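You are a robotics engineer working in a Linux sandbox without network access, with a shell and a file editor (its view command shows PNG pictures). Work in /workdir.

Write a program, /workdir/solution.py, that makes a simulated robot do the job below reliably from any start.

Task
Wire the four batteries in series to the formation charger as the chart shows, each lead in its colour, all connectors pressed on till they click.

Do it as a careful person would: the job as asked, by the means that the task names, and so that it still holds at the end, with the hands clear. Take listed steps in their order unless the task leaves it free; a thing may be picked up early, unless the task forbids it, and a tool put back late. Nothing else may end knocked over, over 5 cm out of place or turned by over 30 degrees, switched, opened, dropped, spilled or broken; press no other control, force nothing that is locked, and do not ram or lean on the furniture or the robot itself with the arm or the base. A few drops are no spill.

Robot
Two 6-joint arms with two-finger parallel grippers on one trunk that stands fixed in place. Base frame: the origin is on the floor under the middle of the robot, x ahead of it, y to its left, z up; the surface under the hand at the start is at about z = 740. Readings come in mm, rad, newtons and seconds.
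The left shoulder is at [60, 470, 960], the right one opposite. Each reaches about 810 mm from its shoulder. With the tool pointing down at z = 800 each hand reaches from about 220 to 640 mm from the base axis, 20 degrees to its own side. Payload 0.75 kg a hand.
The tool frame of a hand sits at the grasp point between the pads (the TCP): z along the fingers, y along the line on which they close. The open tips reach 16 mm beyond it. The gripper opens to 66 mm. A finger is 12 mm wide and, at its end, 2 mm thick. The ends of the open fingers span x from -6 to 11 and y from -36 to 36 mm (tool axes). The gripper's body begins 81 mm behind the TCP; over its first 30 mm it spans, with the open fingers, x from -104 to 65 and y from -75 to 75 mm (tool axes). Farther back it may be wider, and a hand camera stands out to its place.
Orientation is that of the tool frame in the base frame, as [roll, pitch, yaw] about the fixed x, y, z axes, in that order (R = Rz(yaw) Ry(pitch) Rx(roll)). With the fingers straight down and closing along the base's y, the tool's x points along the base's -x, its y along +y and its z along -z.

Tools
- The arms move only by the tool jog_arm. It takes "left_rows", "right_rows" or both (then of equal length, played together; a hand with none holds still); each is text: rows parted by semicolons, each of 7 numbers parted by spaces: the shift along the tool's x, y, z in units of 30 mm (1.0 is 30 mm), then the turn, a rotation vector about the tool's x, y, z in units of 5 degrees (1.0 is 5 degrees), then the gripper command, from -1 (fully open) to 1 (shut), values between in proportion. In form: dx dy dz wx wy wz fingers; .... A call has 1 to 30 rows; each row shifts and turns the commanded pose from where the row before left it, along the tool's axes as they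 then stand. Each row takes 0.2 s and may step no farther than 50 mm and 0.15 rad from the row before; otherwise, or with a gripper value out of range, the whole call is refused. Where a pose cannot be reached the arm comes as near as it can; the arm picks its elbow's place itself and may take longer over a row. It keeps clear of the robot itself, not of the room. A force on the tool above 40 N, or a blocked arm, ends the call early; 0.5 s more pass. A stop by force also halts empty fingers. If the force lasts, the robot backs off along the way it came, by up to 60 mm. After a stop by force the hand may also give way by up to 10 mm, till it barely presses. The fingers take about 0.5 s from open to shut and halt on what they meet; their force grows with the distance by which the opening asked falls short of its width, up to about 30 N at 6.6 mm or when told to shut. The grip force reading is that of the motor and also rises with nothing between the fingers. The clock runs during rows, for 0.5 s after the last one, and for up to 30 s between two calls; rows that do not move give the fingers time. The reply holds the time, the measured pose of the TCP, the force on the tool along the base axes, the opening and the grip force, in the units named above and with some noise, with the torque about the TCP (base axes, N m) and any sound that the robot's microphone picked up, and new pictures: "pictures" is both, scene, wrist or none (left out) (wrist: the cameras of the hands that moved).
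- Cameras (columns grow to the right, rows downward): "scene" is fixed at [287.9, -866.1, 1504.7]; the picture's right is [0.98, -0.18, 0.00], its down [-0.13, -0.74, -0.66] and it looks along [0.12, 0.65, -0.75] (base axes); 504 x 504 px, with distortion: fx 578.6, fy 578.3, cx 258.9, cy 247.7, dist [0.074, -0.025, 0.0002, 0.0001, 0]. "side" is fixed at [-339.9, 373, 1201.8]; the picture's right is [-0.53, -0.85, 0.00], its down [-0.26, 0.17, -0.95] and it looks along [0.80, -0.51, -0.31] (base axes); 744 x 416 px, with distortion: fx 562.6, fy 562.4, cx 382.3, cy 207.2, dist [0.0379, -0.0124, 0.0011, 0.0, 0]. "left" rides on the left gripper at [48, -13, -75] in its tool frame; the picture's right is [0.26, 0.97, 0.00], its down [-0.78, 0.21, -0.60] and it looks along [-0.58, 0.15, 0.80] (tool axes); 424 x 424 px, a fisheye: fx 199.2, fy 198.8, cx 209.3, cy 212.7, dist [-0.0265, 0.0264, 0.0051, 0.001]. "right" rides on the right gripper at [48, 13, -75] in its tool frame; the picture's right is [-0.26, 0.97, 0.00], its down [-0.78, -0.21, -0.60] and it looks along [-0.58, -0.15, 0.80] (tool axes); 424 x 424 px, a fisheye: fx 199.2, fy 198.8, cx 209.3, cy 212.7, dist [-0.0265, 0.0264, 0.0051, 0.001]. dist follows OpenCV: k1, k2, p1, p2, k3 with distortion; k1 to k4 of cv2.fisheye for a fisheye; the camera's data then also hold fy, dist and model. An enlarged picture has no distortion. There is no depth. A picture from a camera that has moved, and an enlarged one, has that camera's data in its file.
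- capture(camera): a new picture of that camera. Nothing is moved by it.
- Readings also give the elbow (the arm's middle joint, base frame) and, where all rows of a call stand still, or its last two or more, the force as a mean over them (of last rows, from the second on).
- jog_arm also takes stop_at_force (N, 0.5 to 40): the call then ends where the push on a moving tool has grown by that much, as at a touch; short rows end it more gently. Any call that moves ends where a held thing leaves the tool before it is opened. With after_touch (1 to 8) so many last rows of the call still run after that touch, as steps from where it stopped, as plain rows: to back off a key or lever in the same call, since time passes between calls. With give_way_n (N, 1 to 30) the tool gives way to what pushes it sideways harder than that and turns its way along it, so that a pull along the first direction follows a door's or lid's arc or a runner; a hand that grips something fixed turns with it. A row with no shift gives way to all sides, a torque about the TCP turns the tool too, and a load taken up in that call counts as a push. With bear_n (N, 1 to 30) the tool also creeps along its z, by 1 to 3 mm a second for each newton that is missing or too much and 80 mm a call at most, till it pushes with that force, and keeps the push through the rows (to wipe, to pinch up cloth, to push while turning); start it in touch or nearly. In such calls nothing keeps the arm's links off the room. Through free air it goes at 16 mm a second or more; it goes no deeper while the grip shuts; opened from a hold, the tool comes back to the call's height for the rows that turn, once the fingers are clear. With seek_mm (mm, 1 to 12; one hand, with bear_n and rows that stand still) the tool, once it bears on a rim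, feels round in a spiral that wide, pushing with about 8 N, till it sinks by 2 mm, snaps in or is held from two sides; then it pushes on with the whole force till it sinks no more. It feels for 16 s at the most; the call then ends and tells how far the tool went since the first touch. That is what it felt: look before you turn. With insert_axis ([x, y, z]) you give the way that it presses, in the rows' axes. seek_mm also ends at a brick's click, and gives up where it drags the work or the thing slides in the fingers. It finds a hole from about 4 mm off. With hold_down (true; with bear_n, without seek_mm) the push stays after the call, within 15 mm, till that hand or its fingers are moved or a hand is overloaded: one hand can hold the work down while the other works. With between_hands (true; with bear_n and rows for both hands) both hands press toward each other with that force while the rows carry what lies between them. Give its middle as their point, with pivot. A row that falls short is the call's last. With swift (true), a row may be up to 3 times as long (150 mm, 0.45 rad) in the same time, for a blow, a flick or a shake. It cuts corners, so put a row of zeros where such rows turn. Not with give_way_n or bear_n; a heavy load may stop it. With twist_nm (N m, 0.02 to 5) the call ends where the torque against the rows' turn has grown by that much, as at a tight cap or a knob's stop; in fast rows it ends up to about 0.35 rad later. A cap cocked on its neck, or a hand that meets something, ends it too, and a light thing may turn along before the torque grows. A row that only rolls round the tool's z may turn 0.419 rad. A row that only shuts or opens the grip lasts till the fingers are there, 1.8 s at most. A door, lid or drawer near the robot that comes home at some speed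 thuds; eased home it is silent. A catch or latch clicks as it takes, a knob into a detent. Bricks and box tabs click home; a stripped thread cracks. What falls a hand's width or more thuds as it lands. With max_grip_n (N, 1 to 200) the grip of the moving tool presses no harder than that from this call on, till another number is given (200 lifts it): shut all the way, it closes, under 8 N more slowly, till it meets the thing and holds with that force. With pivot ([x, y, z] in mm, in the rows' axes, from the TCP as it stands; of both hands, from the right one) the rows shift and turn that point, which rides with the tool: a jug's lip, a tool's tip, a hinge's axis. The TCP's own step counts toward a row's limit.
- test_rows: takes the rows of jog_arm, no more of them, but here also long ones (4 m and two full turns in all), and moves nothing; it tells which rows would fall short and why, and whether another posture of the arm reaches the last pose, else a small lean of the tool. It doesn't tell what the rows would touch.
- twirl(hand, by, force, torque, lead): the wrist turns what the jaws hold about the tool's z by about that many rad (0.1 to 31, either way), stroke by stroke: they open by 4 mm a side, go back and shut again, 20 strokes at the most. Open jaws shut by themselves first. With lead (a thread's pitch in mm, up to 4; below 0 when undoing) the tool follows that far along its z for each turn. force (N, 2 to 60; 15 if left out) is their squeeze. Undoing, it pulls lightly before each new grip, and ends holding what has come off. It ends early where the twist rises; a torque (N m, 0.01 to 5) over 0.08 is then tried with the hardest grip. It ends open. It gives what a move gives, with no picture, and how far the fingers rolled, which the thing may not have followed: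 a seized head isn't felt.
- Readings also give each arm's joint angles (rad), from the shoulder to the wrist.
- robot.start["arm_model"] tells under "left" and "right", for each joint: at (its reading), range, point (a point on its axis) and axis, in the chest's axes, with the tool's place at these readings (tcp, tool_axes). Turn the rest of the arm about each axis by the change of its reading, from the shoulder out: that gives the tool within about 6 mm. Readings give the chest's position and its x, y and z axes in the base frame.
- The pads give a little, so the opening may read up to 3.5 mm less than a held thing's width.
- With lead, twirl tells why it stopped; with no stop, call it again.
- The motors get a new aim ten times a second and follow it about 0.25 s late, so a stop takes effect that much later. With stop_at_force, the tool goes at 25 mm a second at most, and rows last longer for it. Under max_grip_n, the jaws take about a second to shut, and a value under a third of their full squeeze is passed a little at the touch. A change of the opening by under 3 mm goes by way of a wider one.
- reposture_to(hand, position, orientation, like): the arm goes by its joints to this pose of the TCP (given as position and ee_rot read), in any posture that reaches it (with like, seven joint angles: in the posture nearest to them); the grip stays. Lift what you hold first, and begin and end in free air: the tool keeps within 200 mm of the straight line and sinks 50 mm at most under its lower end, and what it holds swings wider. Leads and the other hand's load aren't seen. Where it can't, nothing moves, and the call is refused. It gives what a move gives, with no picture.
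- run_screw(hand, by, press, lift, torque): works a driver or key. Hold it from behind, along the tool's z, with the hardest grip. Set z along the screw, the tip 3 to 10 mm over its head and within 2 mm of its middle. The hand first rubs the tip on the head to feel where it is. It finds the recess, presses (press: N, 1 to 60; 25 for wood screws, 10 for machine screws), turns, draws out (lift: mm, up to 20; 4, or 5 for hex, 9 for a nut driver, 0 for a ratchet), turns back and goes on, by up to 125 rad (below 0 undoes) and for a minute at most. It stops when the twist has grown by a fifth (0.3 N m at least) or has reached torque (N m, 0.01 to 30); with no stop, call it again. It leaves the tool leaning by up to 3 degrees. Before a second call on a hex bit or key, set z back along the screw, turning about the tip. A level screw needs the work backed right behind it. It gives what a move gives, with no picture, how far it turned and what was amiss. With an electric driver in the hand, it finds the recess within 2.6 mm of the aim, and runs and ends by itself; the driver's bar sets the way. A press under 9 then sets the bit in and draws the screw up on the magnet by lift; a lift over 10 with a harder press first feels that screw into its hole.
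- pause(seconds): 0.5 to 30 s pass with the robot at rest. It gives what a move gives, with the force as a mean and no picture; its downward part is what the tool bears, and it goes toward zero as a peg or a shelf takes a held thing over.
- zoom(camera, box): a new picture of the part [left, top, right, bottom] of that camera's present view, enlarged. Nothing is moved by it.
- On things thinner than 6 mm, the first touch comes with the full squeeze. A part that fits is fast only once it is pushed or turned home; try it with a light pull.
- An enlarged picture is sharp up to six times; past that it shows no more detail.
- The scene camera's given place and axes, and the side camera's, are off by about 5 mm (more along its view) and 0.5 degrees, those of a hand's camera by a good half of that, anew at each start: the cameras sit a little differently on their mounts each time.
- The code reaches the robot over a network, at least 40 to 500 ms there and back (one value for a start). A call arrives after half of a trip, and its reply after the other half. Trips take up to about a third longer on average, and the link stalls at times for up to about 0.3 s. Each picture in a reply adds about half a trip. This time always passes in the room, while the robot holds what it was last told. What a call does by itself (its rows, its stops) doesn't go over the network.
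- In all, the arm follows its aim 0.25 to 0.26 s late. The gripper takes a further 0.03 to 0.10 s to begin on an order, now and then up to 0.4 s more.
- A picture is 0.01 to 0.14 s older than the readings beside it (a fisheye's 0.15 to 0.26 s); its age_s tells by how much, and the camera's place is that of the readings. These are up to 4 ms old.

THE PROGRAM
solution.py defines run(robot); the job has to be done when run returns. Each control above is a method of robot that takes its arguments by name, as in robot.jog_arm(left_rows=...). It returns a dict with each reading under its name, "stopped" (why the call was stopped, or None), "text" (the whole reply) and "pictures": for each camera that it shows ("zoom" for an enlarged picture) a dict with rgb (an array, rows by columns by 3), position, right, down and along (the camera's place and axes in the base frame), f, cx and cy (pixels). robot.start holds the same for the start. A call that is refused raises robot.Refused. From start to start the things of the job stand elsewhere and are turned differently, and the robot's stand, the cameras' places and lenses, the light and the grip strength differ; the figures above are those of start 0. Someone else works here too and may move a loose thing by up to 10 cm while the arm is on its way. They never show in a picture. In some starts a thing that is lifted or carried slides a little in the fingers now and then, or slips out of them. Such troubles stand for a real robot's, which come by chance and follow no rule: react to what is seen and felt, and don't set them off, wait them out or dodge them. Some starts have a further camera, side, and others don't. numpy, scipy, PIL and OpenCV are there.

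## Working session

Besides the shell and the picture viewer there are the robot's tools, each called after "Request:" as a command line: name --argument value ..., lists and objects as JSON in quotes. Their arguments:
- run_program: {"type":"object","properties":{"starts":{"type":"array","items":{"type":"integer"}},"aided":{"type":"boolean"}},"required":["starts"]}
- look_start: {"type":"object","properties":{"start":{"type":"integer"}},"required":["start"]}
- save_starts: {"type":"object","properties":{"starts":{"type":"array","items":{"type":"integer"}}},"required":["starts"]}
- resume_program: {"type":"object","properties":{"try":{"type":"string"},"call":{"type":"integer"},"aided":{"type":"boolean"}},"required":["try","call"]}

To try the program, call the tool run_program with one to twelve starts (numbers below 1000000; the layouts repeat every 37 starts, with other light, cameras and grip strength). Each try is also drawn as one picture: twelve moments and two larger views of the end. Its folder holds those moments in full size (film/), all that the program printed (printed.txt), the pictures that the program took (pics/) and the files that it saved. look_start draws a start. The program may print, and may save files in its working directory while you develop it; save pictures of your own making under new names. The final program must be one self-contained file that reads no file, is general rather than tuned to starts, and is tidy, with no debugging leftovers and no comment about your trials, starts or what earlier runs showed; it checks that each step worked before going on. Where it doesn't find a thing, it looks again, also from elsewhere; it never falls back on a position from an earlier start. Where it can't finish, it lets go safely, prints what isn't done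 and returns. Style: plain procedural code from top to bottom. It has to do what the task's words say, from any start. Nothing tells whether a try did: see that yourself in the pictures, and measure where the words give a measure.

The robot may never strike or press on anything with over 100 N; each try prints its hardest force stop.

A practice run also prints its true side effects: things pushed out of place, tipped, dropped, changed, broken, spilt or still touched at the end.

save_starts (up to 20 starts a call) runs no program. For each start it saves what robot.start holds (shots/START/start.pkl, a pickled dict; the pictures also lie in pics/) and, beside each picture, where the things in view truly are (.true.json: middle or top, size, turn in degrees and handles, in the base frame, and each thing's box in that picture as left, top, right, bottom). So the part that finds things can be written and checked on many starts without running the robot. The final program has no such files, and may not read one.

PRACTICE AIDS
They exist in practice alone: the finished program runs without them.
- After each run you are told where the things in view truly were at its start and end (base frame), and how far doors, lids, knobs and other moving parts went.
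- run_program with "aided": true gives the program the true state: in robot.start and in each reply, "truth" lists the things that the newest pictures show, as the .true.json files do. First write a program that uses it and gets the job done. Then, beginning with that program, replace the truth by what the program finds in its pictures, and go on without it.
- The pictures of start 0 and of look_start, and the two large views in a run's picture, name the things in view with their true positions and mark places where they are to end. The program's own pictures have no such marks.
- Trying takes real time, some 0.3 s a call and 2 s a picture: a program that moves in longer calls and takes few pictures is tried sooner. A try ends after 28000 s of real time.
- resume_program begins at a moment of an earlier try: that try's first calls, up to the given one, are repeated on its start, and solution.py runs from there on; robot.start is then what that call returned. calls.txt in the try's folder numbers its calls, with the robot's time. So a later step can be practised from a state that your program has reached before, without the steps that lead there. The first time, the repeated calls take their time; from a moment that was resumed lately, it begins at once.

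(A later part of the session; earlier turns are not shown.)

Request:
run_program --starts '[18,33]' --aided true

```text
start 18: the program ran to its end; ended at 3631 s after 2003 calls; force stops 3, the hardest at 48 N; side effects: none; picture: runs/017_start18/film.png
truly, at the start (base frame, mm): red lead middle [382.0, 241.0, 749.0]; red connector middle [274.0, 216.0, 756.0], turned 62.0 degrees; red connector middle [478.0, 261.0, 756.0], turned -96.0 degrees; black lead middle [346.0, -329.0, 750.0]; black connector middle [274.0, -374.0, 756.0], turned 135.0 degrees; black connector middle [479.0, -329.0, 756.0], turned 170.0 degrees; black lead middle [399.0, -416.0, 755.0]; black connector middle [283.0, -428.0, 756.0], turned -71.0 degrees; black connector middle [488.0, -385.0, 756.0], turned -6.0 degrees; black lead middle [420.0, -480.0, 751.0]; black connector middle [328.0, -494.0, 756.0], turned -161.0 degrees; black connector middle [502.0, -487.0, 756.0], turned 13.0 degrees; blue lead middle [406.0, 312.0, 753.0]; blue connector middle [284.0, 273.0, 756.0], turned 9.0 degrees; blue connector middle [489.0, 315.0, 756.0], turned -34.0 degrees
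truly, at the end (base frame, mm): red lead middle [357.0, 40.0, 849.0]; red connector middle [363.0, 24.0, 847.0], turned 91.0 degrees; red connector middle [363.0, 118.0, 850.0], turned -108.0 degrees; black lead middle [433.0, -241.0, 801.0]; black connector middle [486.0, -138.0, 848.0], turned -109.0 degrees; black connector middle [431.0, -285.0, 751.0], turned -98.0 degrees; black lead middle [413.0, -250.0, 832.0]; black connector middle [363.0, -225.0, 847.0], turned -102.0 degrees; black connector middle [487.0, -223.0, 848.0], turned -166.0 degrees; black lead middle [360.0, -203.0, 825.0]; black connector middle [363.0, -136.0, 848.0], turned -123.0 degrees; black connector middle [348.0, -276.0, 757.0], turned 41.0 degrees; blue lead middle [495.0, 91.0, 860.0]; blue connector middle [487.0, 120.0, 847.0], turned 51.0 degrees; blue connector middle [487.0, 24.0, 848.0], turned -69.0 degrees; knurled thumb nut middle [350.0, -590.0, 750.0], turned -90.0 degrees

start 33: the program ran to its end; ended at 2920 s after 1653 calls; force stops 1, the hardest at 40 N; side effects: none; picture: runs/017_start33/film.png
truly, at the start (base frame, mm): red lead middle [454.0, 194.0, 751.0]; red connector middle [376.0, 165.0, 756.0], turned -122.0 degrees; red connector middle [578.0, 212.0, 756.0], turned -154.0 degrees; black lead middle [517.0, -443.0, 758.0]; black connector middle [514.0, -349.0, 756.0], turned 8.0 degrees; black connector middle [441.0, -518.0, 756.0], turned -31.0 degrees; black lead middle [475.0, -456.0, 753.0]; black connector middle [384.0, -480.0, 756.0], turned 147.0 degrees; black connector middle [589.0, -433.0, 756.0], turned -93.0 degrees; black lead middle [471.0, -463.0, 749.0]; black connector middle [374.0, -533.0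, 756.0], turned 40.0 degrees; black connector middle [579.0, -489.0, 756.0], turned 151.0 degrees; blue lead middle [481.0, 242.0, 757.0]; blue connector middle [383.0, 221.0, 756.0], turned -109.0 degrees; blue connector middle [589.0, 265.0, 756.0], turned 102.0 degrees; knurled thumb nut middle [450.0, -640.0, 750.0], turned -90.0 degrees
truly, at the end (base frame, mm): red lead middle [446.0, 12.0, 828.0]; red connector middle [462.0, 71.0, 849.0], turned 44.0 degrees; red connector middle [463.0, -26.0, 847.0], turned 172.0 degrees; black lead middle [508.0, -250.0, 843.0]; black connector middle [427.0, -256.0, 786.0], turned -129.0 degrees; black connector middle [587.0, -274.0, 847.0], turned -127.0 degrees; black lead middle [580.0, -292.0, 804.0]; black connector middle [587.0, -188.0, 848.0], turned -66.0 degrees; black connector middle [523.0, -334.0, 751.0], turned -161.0 degrees; black lead middle [425.0, -202.0, 837.0]; black connector middle [463.0, -115.0, 849.0], turned -152.0 degrees; black connector middle [463.0, -187.0, 847.0], turned -133.0 degrees; blue lead middle [619.0, 172.0, 808.0]; blue connector middle [640.0, 257.0, 751.0], turned -104.0 degrees; blue connector middle [587.0, 70.0, 847.0], turned 25.0 degrees; knurled thumb nut middle [450.0, -640.0, 750.0], turned -90.0 degrees
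```

```bash
cd /workdir; wc runs/017_start*/log.txt; cut -c1-260 runs/017_start18/log.txt | grep -v '^      ' | head -75
```

```text
   521   8815  55389 runs/017_start18/log.txt
   487   7340  45661 runs/017_start33/log.txt
  1008  16155 101050 total
[107s #48] find_chart [260.  50.   0.] 235.0 fixture [421.9 -98. ] res 0.19 n 17 
[123s #60] trace_cables [[3.3, 2.6, 3.6], [11.2, 2.6, 10.6]] 
[123s #60] observe black
[123s #60] rate_options 0.23+0.55 right [-150. -274.] C- lean 12 s 11.0 off 0.0 around -173 
[148s #66] examine True (-149.9,-274.5,755.3) tilt 1 top@102 boot@136/-1 flaw 0.08 | true [-151. -274.  756.] err [ 1.1 -0.5 -0.7] tilt 0 yaw 135.0 
[148s #66] rate_options 0.23+0.55 right [-150. -274.] C- lean 12 s 11.0 off 0.0 around 180 
[157s #70] last_look [-0.2 -0.2 -0.3] 
[169s #79] grip 0 -> 21.0 
[170s #80] pick lean 12 s 11.5 off 0.4 around -180 q [0.28 0.16 2.46 0.26 0.65 0.83] 
[172s #82] look_in_hand lean 12 s 11.7 off 0.5 around 180 mouth moved [-0.1 -0.   0.2] now (-119.2,-277.8,788.7) tilt 2 top@77 boot@136/-1 | true [-120. -277.  791.] err [ 0.8 -0.8 -2.3] tilt 0 yaw 135.0 
[180s #84] hover C- q [ 0.75  0.86  0.86 -0.19  1.54 -1.06] (62.0,-37.2,865.0) tilt 1 top@50 boot@-75/0 | true [ 63. -37. 868.] err [-1.  -0.2 -3. ] tilt 2 yaw -77.0
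[200s #101] press C- CLICK (1.0,0.2,839.7|3,1) (-0.4,0.0,835.6|2,2) (-0.4,-0.1,832.3|7,8) (-0.4,0.0,831.4|3,12) (-0.4,-0.1,827.4|7,14*) (-0.4,-0.2,827.5|13,2) | true [ 62. -36. 847.] err [ 0.  -1.2 18. ] tilt 1 yaw -76.0
[221s #116] trace_cables [[3.4, 37.1, 2.8], [12.7, 37.1, 15.0]] 
[221s #116] observe black
[221s #116] rate_options 3.51+0.00 right [  53. -205.] D+ lean 63 s 8.0 off 0.0 around 98 
[243s #122] examine True (53.1,-205.3,748.5) tilt 94 top@53 boot@142/8 flaw 0.20 | true [  53. -205.  751.] err [ 0.1 -0.3 -2.5] tilt 90 yaw 143.0 
[243s #122] rate_options inf+0.00 right [  53. -205.] D+ lean 0 s 5.5 off 0.0 around -0 
[243s #122] plan_move 3.94 right lean -105 s 5.0 off 0.0 around -98 to (164.0,-198.0,751.0) tilt 90 top@-82 boot@8/8 
[258s #127] last_look [0.  0.5 0.3] 
[273s #139] grip 0 -> 20.9 
[274s #140] pick lean -105 s 7.3 off 2.3 around -98 q [ 0.31  0.48  1.86  0.19  0.66 -0.75] 
[274s #141] !! jog_arm stopped in row 17 (right hand): the force on the tool passed its limit at 48 N (the readings are from after the stop); the commanded pose is now the measured one None
[278s #141] carry FAILED w 20.6 
[282s #143] !! jog_arm stopped in row 9 (right hand): the force on the tool changed by as much as was asked; the commanded pose now lies on the row's line, as far along as the tool got None
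[290s #146] set_down done 
[307s #158] trace_cables [[3.2, 37.6, 2.8], [12.9, 37.6, 16.0]] 
[307s #158] observe black
[307s #158] rate_options inf+0.00 right [ 113. -180.] D+ lean 0 s 5.5 off 0.0 around -0 
[329s #164] examine True (114.0,-179.9,748.9) tilt 90 top@62 boot@152/23 flaw 0.50 | true [ 114. -180.  751.] err [ 0.   0.1 -2.1] tilt 90 yaw 151.0 
[329s #164] rate_options inf+0.00 right [ 114. -180.] D+ lean 0 s 5.5 off 0.0 around -0 
[329s #164] plan_move 7.39 right lean -105 s 5.0 off 0.0 around -112 to (164.0,-198.0,751.0) tilt 90 top@62 boot@152/23 
[341s #168] last_look [-0.2 -0.3 -0.5] 
[354s #178] grip 0 -> 20.7 
[356s #179] pick lean -105 s 5.1 off 0.4 around -113 q [ 0.3   0.65  1.56  0.26  0.78 -0.94] 
[365s #184] set_down done 
[381s #196] trace_cables [[1.9, 37.1, 2.8], [12.9, 37.1, 11.7]] 
[381s #196] observe black
[381s #196] rate_options 0.24+0.00 right [ 139. -153.] D+ lean -12 s 14.0 off 0.0 around 158 
[403s #202] examine True (137.6,-153.1,756.5) tilt 33 top@-50 boot@162/29 flaw 0.13 | true [ 138. -153.  759.] err [-0.4 -0.1 -2.5] tilt 141 yaw -180.0 
[403s #202] rate_options 0.23+0.00 right [ 138. -153.] D+ lean -12 s 11.0 off 0.0 around 172 
[416s #207] last_look [ 0.4  0.2 -0. ] 
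[432s #219] grip 0 -> 20.7 
[433s #220] pick lean -12 s 10.2 off 0.1 around 172 q [0.27 0.96 0.98 0.4  1.33 0.68] 
[435s #222] look_in_hand lean -6 s 9.8 off 0.7 around 165 mouth moved [-0.4 -0.  -0.2] now (135.9,-153.7,791.6) tilt 29 top@-53 boot@169/22 | true [ 136. -154.  794.] err [-0.1  0.3 -2.4] tilt 145 yaw 180.0 
[443s #224] hover D+ q [ 0.72  0.99  0.62  0.09  1.52 -1.23] (68.7,24.4,855.2) tilt 2 top@74 boot@-54/1 | true [ 69.  24. 856.] err [-0.3  0.4 -0.8] tilt 171 yaw -46.0
[462s #240] press D+ NO CLICK (1.2,-0.8,842.5|11,0) (0.1,-1.3,842.5|8,3) (-0.4,-1.3,841.5|9,5) (-2.0,0.6,842.4|5,-2) | true [ 61.  34. 860.] err [ 7.7 -9.6 -4.8] tilt 178 yaw -54.0
[463s #242] !! jog_arm stopped in row 8 (right hand): the held thing left the tool; the commanded pose is now the measured one thud
[466s #242] carry FAILED w 0.0 
[487s #257] trace_cables [[17.2, 3.5, 3.1], [17.2, 13.6, 17.0]] cpu 4
[487s #257] observe black
[487s #257] rate_options inf+0.00 right [128. -25.] D+ lean 0 s 5.5 off 0.0 around -0 
[516s #264] examine True (128.5,-23.2,755.9) tilt 126 top@-149 boot@-85/31 flaw 0.16 | true [129. -23. 757.] err [-0.5 -0.2 -1.1] tilt 125 yaw -89.0 
[516s #264] rate_options inf+0.00 right [128. -23.] D+ lean 0 s 5.5 off 0.0 around -0 
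[516s #264] plan_move 9.09 right lean 120 s 8.5 off 0.0 around 38 to (184.0,-68.0,751.0) tilt 90 top@98 boot@-172/39 
[524s #268] last_look [0.6 0.7 0.1] 
[534s #276] grip 0 -> 20.9 
[536s #277] pick lean 120 s 8.0 off 0.4 around 37 q [ 0.55  1.11  0.61  0.2   1.34 -0.15] 
[548s #282] set_down done 
[564s #294] trace_cables [[2.0, 2.9, 27.8], [13.9, 12.9, 27.8]] 
[564s #294] observe black
[564s #294] rate_options inf+0.00 right [180. -68.] D+ lean 0 s 5.5 off 0.0 around -0 
[588s #300] examine True (180.9,-66.8,752.3) tilt 108 top@134 boot@-148/32 flaw 0.21 | true [181. -67. 755.] err [-0.1  0.2 -2.7] tilt 109 yaw -148.0 
[588s #300] rate_options inf+0.00 right [181. -67.] D+ lean 0 s 5.5 off 0.0 around -0 
[588s #300] plan_move 7.61 right lean 105 s 8.5 off 0.0 around 45 to (184.0,-118.0,751.0) tilt 90 top@111 boot@-159/34 
[595s #304] last_look [0.1 0.3 0. ] 
[608s #315] grip 0 -> 20.5 
[610s #316] pick lean 105 s 9.1 off 0.7 around 45 q [ 0.5   1.05  0.74 -0.01  1.15  1.25] 
[620s #321] set_down done 
[637s #333] trace_cables [[2.0, 2.8, 22.9], [13.3, 12.1, 22.9]] 
[637s #333] observe black
[637s #333] rate_options inf+0.00 right [ 182. -118.] D+ lean 0 s 5.5 off 0.0 around -0 
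[659s #339] examine True (181.8,-118.2,752.2) tilt 111 top@117 boot@-169/37 flaw 0.27 | true [ 182. -118.  755.] err [-0.2 -0.2 -2.8] tilt 109 yaw -167.0 
[659s #339] rate_options inf+0.00 right [ 182. -118.] D+ lean 0 s 5.5 off 0.0 around -0 
[659s #339] plan_move 7.35 right lean 105 s 8.5 off 0.0 around 38 to (181.8,-118.2,751.0) tilt 90 top@95 boot@-175/40 
[667s #343] last_look [0.1 0.  0.1] 
```

```bash
cd /workdir; ls -l --time-style=full-iso runs/017_start18 runs/017_start33 | awk '{print $7,$9}' | cut -c1-8,19- | sort | sed -n '3,8p;$p'; ls runs/017_start18/pics | wc -l; tail -1 runs/017_start18/log.txt; tail -1 runs/017_start33/log.txt;  ls -l --time-style=full-iso runs/016_start18/solution.py runs/017_start18/solution.py solution.py runs/017_start18/film.png; du -sh runs; df -h /workdir | tail -1; ls -l --time-style=full-iso runs/017_start18/pics | awk '{print $7,$9}' | sort | sed -n '2p;200p;600p;$p'
```

```text
 
 
 
00:00:00 calls.txt
00:00:00 calls.txt
00:00:00 film.png
09:46:16 film
896
[3631s #2003] END cpu 693
[2920s #1653] END cpu 551
-rw-r--r-- 1 agent agent   79719 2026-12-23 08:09:53.455939795 +0000 runs/016_start18/solution.py
-rw-r--r-- 1 agent agent 1123236 1970-01-01 00:00:00.000000000 +0000 runs/017_start18/film.png
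-rw-r--r-- 1 agent agent   79658 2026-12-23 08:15:36.828600423 +0000 runs/017_start18/solution.py
-rw-r--r-- 1 agent agent   79658 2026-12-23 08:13:35.984252019 +0000 solution.py
14G	runs
/dev/vda        252G   16G   66G  19% /
00:00:00.000000000 000_left.json
00:00:00.000000000 1308_zoom.json
00:00:00.000000000 336_zoom.json
00:00:00.000000000 990_zoom.png
```

```bash
cd /workdir; grep -hE "press|hover|!!|FAILED|gone|False|look_in" runs/017_start18/log.txt | tail -n +9 | sed -E 's/the commanded pose.*//; s/\(the readings[^)]*\)//; s/ q \[[^]]*\]//; s/ top@[-0-9]+//g; s/ true \[[^]]*\]//' | cut -c1-230 | head -64
```

```text
[462s #240] press D+ NO CLICK (1.2,-0.8,842.5|11,0) (0.1,-1.3,842.5|8,3) (-0.4,-1.3,841.5|9,5) (-2.0,0.6,842.4|5,-2) | err [ 7.7 -9.6 -4.8] tilt 178 yaw -54.0
[463s #242] !! jog_arm stopped in row 8 (right hand): the held thing left the tool; 
[466s #242] carry FAILED w 0.0 
[684s #356] pick FAILED 
[905s #468] look_in_hand lean 3 s 12.0 off 0.0 around 23 mouth moved [-1.4 -0.  -0.4] now (31.6,-215.6,791.6) tilt 3 boot@-6/3 | err [ 0.6  0.4 -3.4] tilt 0 yaw -6.0 
[912s #470] hover B+ (-54.9,-36.3,870.9) tilt 2 boot@-120/-0 | err [ 0.1 -1.3 -2.1] tilt 5 yaw -120.0
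[929s #485] press B+ NO CLICK (1.3,5.1,842.1|5,3) (-0.2,3.4,840.9|7,7) (-0.4,3.2,840.7|6,12) (-0.9,3.4,841.1|2,2) | err [ 8.1 -5.3 10.9] tilt 3 yaw -119.0
[934s #488] look_in_hand lean 3 s 12.1 off 0.7 around 22 mouth moved [ 0.8 -0.   0.1] now (-128.0,-32.8,831.1) tilt 1 boot@-119/-1 | err [ 0.  -0.8 -1.9] tilt 4 yaw -119.0 
[938s #490] hover B+ (-60.4,-37.7,865.0) tilt 1 boot@-128/1 | err [-0.4 -0.7 -2. ] tilt 2 yaw -128.0
[953s #503] press B+ NO CLICK (-1.4,3.6,843.2|2,10) (-2.1,2.8,843.3|1,8) (-2.6,2.3,843.2|2,9) (-1.4,2.7,844.6|1,1) | err [ 2.6 -5.7  1. ] tilt 4 yaw -125.0
[958s #506] look_in_hand lean 9 s 11.7 off 0.1 around 20 mouth moved [-1.9  0.  -0.5] now (-130.9,-36.0,830.3) tilt 6 boot@-125/6 | err [-0.9 -1.  -1.7] tilt 4 yaw -125.0 
[961s #508] hover B+ (-61.0,-36.4,865.7) tilt 0 boot@-127/0 | err [ 0.  -0.4 -2.3] tilt 3 yaw -127.0
[981s #525] !! jog_arm stopped in row 4 (right hand): the force on the tool passed its limit at 40 N ; 
[984s #527] press B+ NO CLICK (-0.3,-0.5,845.0|2,2) (-1.4,-1.4,843.6|3,3) (-2.1,-2.8,839.4|1,4) (-1.7,-2.6,838.0|1,13) (-1.4,-2.5,837.2|1,18) (-1.5,-3.6,834.7|1,18) (-1.6,-3.6,828.1|5,19) (-1.4,-3.4,828.1|0,5) | err [ 2.   0.6 12.
[990s #530] look_in_hand lean 3 s 11.0 off 0.4 around 17 mouth moved [ 1.5 -0.  -0.5] now (-132.8,-43.7,826.4) tilt 5 boot@-125/-5 | err [-0.8 -1.7 -6.6] tilt 4 yaw -124.0 
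[993s #532] hover B+ (-59.8,-35.3,864.3) tilt 0 boot@-119/0 | err [-0.8 -2.3 -6.7] tilt 2 yaw -118.0
[1016s #550] press B+ NO CLICK (4.2,4.5,842.3|0,1) (1.0,1.0,840.4|1,0) (-0.0,0.1,837.5|1,1) (-0.4,0.0,835.4|1,11) (-0.1,0.7,834.6|2,15) (0.1,1.7,832.7|0,18) (-0.5,-0.7,826.8|0,17) (-0.3,-0.6,826.5|5,26) (-0.6,-0.9,826.9|4,-6) | er
[1099s #591] look_in_hand lean 6 s 10.9 off 0.8 around 44 mouth moved [-2.6 -0.  -0.4] now (-95.8,-222.4,791.3) tilt 5 boot@2/4 | err [ 1.2  0.6 -0.7] tilt 179 yaw 32.0 
[1106s #593] hover B+ (-63.3,-40.1,864.2) tilt 1 boot@-90/1 | err [ 0.7 -2.1 -0.8] tilt 176 yaw -60.0
[1124s #609] press B+ NO CLICK (-0.7,0.6,842.7|5,1) (-0.8,0.6,842.7|1,4) (-1.0,0.4,842.6|1,8) (-0.7,0.8,843.4|1,-1) | err [ 0.7 -7.1  3.2] tilt 175 yaw -60.0
[1129s #612] look_in_hand lean 4 s 11.2 off 0.1 around 39 mouth moved [ 1.  -0.   0.4] now (-131.5,-60.3,832.2) tilt 25 boot@-87/-19 | err [ 0.5 -1.3 -1.8] tilt 152 yaw -61.0 
[1132s #614] hover B+ (-66.1,-36.6,864.8) tilt 1 boot@-90/0 | err [ 0.9 -1.6 -1.2] tilt 176 yaw -65.0
[1151s #630] press B+ NO CLICK (-0.1,-0.4,842.2|5,6) (0.0,-0.2,842.2|1,7) (0.1,-0.3,842.1|1,10) (-0.9,-0.8,842.2|0,-0) | err [-3.1 -1.6  4.8] tilt 177 yaw -65.0
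[1156s #633] look_in_hand lean 3 s 11.4 off 0.3 around 38 mouth moved [-0.   0.   0.2] now (-134.0,-67.5,829.3) tilt 24 boot@-91/-18 | err [ 0.  -1.5 -1.7] tilt 154 yaw -66.0 
[1160s #635] hover B+ (-61.8,-34.9,868.3) tilt 0 boot@-90/-0 | err [ 0.2 -1.9 -1.7] tilt 177 yaw -66.0
[1178s #651] press B+ NO CLICK (2.8,-0.5,844.3|4,0) (2.3,-3.3,842.4|1,1) (2.1,-3.4,841.7|1,7) (2.5,-3.3,841.8|1,2) | err [-1.8  2.1  8.3] tilt 177 yaw -66.0
[1183s #654] look_in_hand lean 3 s 11.6 off 0.3 around 38 mouth moved [-0.1  0.   0.2] now (-131.4,-71.2,829.8) tilt 22 boot@-92/-17 | err [ 0.6 -2.2 -1.2] tilt 155 yaw -67.0 
[1187s #656] hover B+ (-60.9,-35.4,865.3) tilt 0 boot@-90/0 | err [ 0.1 -1.4 -1.7] tilt 177 yaw -66.0
[1202s #669] press B+ NO CLICK (0.8,2.2,841.7|5,8) (0.8,2.2,841.6|4,10) (0.8,2.1,841.6|3,11) (0.9,2.0,841.7|1,4) | err [ 1.1 -3.4  5.3] tilt 177 yaw -66.0
[1286s #708] look_in_hand lean -3 s 12.6 off 1.5 around 163 mouth moved [-0.6  0.   1.6] now (-64.6,-329.8,789.0) tilt 5 boot@-160/5 | err [ 2.4 -0.8 -4. ] tilt 2 yaw -161.0 
[1293s #710] hover B+ (-58.7,-39.2,868.0) tilt 1 boot@-113/0 | err [ 1.3  1.8 -4. ] tilt 2 yaw -114.0
[1316s #728] press B+ NO CLICK (1.0,1.4,840.9|1,1) (-0.7,-1.1,837.9|5,2) (-0.9,-1.8,836.3|2,5) (-1.2,-1.8,832.6|3,6) (-1.1,-1.8,830.9|3,14) (-1.0,-1.7,830.4|5,19) (-0.6,-1.5,829.7|2,21) (-0.9,-1.7,828.8|4,25) (-1.0,-1.7,828.8|4,1)
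[1321s #731] look_in_hand lean 7 s 13.0 off 2.6 around 164 mouth moved [-3.2 -0.   0. ] now (-130.6,-69.4,827.9) tilt 26 boot@-117/8 | err [-0.6  1.6 -5.1] tilt 25 yaw -119.0 
[1325s #733] hover B+ (-62.8,-36.1,865.3) tilt 0 boot@-97/0 | err [ 0.2  1.9 -5.7] tilt 1 yaw -99.0
[1348s #752] press B+ CLICK (0.4,0.9,839.7|5,1) (0.3,0.7,838.9|1,1) (-1.0,-0.4,836.0|1,1) (0.1,0.2,832.4|3,4) (0.2,0.5,829.8|2,11) (0.2,0.4,827.9|1,17) (0.2,0.5,825.4|3,21*) (0.2,0.5,825.6|0,0) | err [-0.8  0.9 18.3] tilt 2 yaw -9
[1481s #811] !! jog_arm stopped in row 5 (right hand): the force on the tool changed by as much as was asked; 
[1699s #906] pick FAILED 
[1766s #934] !! jog_arm stopped in row 5 (right hand): the force on the tool changed by as much as was asked; 
[1773s #937] pick FAILED 
[1846s #972] look_in_hand lean 50 s 9.0 off 0.5 around 118 mouth moved [-0.3  0.   1.1] now (-58.6,-234.1,790.1) tilt 86 boot@-110/-24 | err [ 1.4 -0.1  0.1] tilt 90 yaw -108.0 
[1852s #974] hover B- (-62.9,-126.6,862.7) tilt 1 boot@-135/1 | err [ 1.1 -1.6 -2.3] tilt 5 yaw -133.0
[1872s #990] press B- NO CLICK (0.8,0.7,842.7|2,-0) (0.3,-0.4,840.0|0,2) (0.0,-1.6,835.7|1,4) (-0.2,-1.6,832.5|1,12) (0.0,-1.6,832.1|2,20) (0.5,-1.8,831.6|2,24) (1.2,-2.1,828.2|2,23) (1.5,-2.3,825.9|0,29) (1.2,-2.3,826.2|0,1) | er
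[1877s #993] look_in_hand lean 38 s 8.7 off 1.0 around 118 mouth moved [2.6 0.  2.1] now (-90.8,-126.3,882.0) tilt 12 boot@-175/6 | err [ 0.2 -0.3 -6. ] tilt 9 yaw -173.0 
[1882s #995] hover B- (-61.7,-124.0,864.9) tilt 0 boot@-105/-0 | err [ 0.3 -1.  -5.1] tilt 2 yaw -103.0
[1904s #1013] press B- NO CLICK (0.7,0.5,841.9|6,-1) (0.3,0.1,839.2|1,1) (-0.3,-1.6,834.1|3,2) (-0.2,-1.7,830.4|2,8) (-0.3,-1.8,828.6|2,19) (-0.1,-1.8,828.2|0,22) (0.4,-1.8,825.5|2,24) (0.3,-1.7,825.9|1,0) | err [-0.7 -0.  14.9] t
[1908s #1016] look_in_hand lean 33 s 2.5 off 0.8 around 117 mouth moved [ 3.9  0.  -5. ] now (-62.7,-151.7,883.5) tilt 19 boot@-89/19 | err [ 1.3  0.3 -1.5] tilt 18 yaw -88.0 
[1912s #1018] hover B- (-60.4,-123.7,868.1) tilt 0 boot@-105/-0 | err [ 0.6 -0.7 -0.9] tilt 1 yaw -104.0
[1935s #1036] press B- NO CLICK (1.6,0.2,841.1|6,-1) (0.4,-0.7,839.2|4,1) (0.4,-1.4,836.3|2,5) (0.4,-1.7,834.3|1,10) (0.5,-1.4,833.0|1,15) (0.7,-1.6,831.9|2,21) (0.7,-1.6,831.7|1,26) (0.9,-1.6,831.5|3,33) (0.6,-1.6,831.8|5,3) | er
[1939s #1039] look_in_hand lean 33 s 2.5 off 0.8 around 117 mouth moved [0. 0. 0.] now (-35.4,-156.0,882.0) tilt 19 boot@-94/18 | err [ 0.6 -1.  -2. ] tilt 19 yaw -92.0 
[1942s #1041] hover B- (-63.6,-123.2,862.7) tilt 0 boot@-105/0 | err [ 0.4 -0.2 -2.3] tilt 2 yaw -103.0
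[1968s #1062] press B- NO CLICK (-0.9,0.4,841.0|3,1) (-0.6,-0.3,840.0|4,2) (0.3,-1.6,837.9|2,4) (0.4,-1.6,835.3|2,6) (0.5,-1.7,832.7|2,12) (0.5,-1.6,831.9|2,20) (0.6,-1.6,831.7|4,27) (0.6,-1.5,831.6|3,29) (0.5,-1.5,832.0|3,1) | er
[2094s #1111] look_in_hand lean 71 s 3.4 off 3.6 around 24 mouth moved [ 2.   0.  -0.7] now (-17.6,-204.3,787.8) tilt 91 boot@-163/70 | err [-0.6 -2.3 -1.2] tilt 104 yaw -149.0 
[2101s #1113] hover C+ (62.2,-122.6,864.9) tilt 0 boot@-90/0 | err [-0.8 -0.6 -3.1] tilt 13 yaw 168.0
[2121s #1129] press C+ NO CLICK (0.2,1.1,841.8|7,1) (-3.7,-0.4,838.3|1,1) (-3.3,-0.1,836.6|3,5) (-2.5,-0.0,835.1|2,10) (-2.3,-0.0,833.0|3,14) (-2.3,0.1,831.6|2,20) (-2.2,0.2,831.3|2,25) (-2.1,0.3,831.1|4,29) (-2.5,0.3,831.9|9,-0) 
[2127s #1132] look_in_hand lean 76 s 2.7 off 4.1 around 14 mouth moved [ 0.4 -0.   0.1] now (128.3,-152.2,792.9) tilt 29 boot@-105/21 | err [-0.7  0.8 -4.1] tilt 34 yaw 143.0 
[2203s #1165] look_in_hand lean 65 s 5.4 off 0.5 around -85 mouth moved [-0.8  0.   1. ] now (45.4,-239.4,790.4) tilt 85 boot@52/11 | err [ 1.4 -0.4 -1.6] tilt 89 yaw 54.0 
[2209s #1167] hover C+ (62.6,-124.6,865.4) tilt 1 boot@0/0 | err [ 0.6 -0.6 -3.6] tilt 5 yaw -7.0
[2235s #1188] press C+ NO CLICK (0.9,0.2,838.9|5,2) (-0.7,-0.4,835.9|2,1) (-0.5,-0.3,832.8|1,7) (-0.4,-0.3,830.6|1,13) (-0.2,-0.6,828.7|2,18) (-0.1,-0.6,828.7|2,23) (-0.1,-0.5,828.7|0,27) (-0.1,-0.5,828.7|2,30) (-0.3,-0.4,829.0|4,
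[2239s #1191] look_in_hand lean 48 s 15.9 off 4.8 around -106 mouth moved [-3.8 -0.  11.5] now (133.7,-119.6,871.2) tilt 20 boot@-1/13 | err [  2.7   3.4 -12.8] tilt 10 yaw -28.0 
[2243s #1193] hover C+ (61.3,-120.6,869.1) tilt 1 boot@0/1 | err [  0.3   0.4 -13.9] tilt 21 yaw -27.0
[2269s #1214] press C+ NO CLICK (2.6,0.5,846.1|3,-1) (-0.9,-1.8,841.2|2,1) (-2.1,-2.7,833.7|1,2) (0.1,-0.6,832.3|2,12) (-0.3,-1.3,830.8|3,16) (-0.1,-1.3,830.0|2,20) (0.2,-1.0,829.2|1,22) (-0.2,-1.8,828.2|1,24) (-0.1,-1.7,828.4|1,-
[2274s #1217] look_in_hand lean 44 s 15.7 off 4.3 around -98 mouth moved [0.8 0.  0.1] now (93.3,-124.9,881.4) tilt 17 boot@-26/16 | err [  4.3   0.1 -14.6] tilt 17 yaw -46.0 
[2278s #1219] hover C+ (62.4,-123.6,866.5) tilt 0 boot@-8/-0 | err [  0.4   1.4 -15.5] tilt 10 yaw -27.0
[2300s #1237] press C+ NO CLICK (-1.5,-2.5,838.5|0,2) (-2.8,-4.4,835.5|0,1) (-4.7,-4.3,829.5|1,2) (-2.5,-2.6,829.2|4,15) (-2.2,-2.3,829.0|3,18) (-2.3,-2.2,829.0|1,20) (-2.4,-2.2,828.4|2,23) (-2.0,-2.6,827.4|1,26) (-1.8,-2.2,827.9|
```

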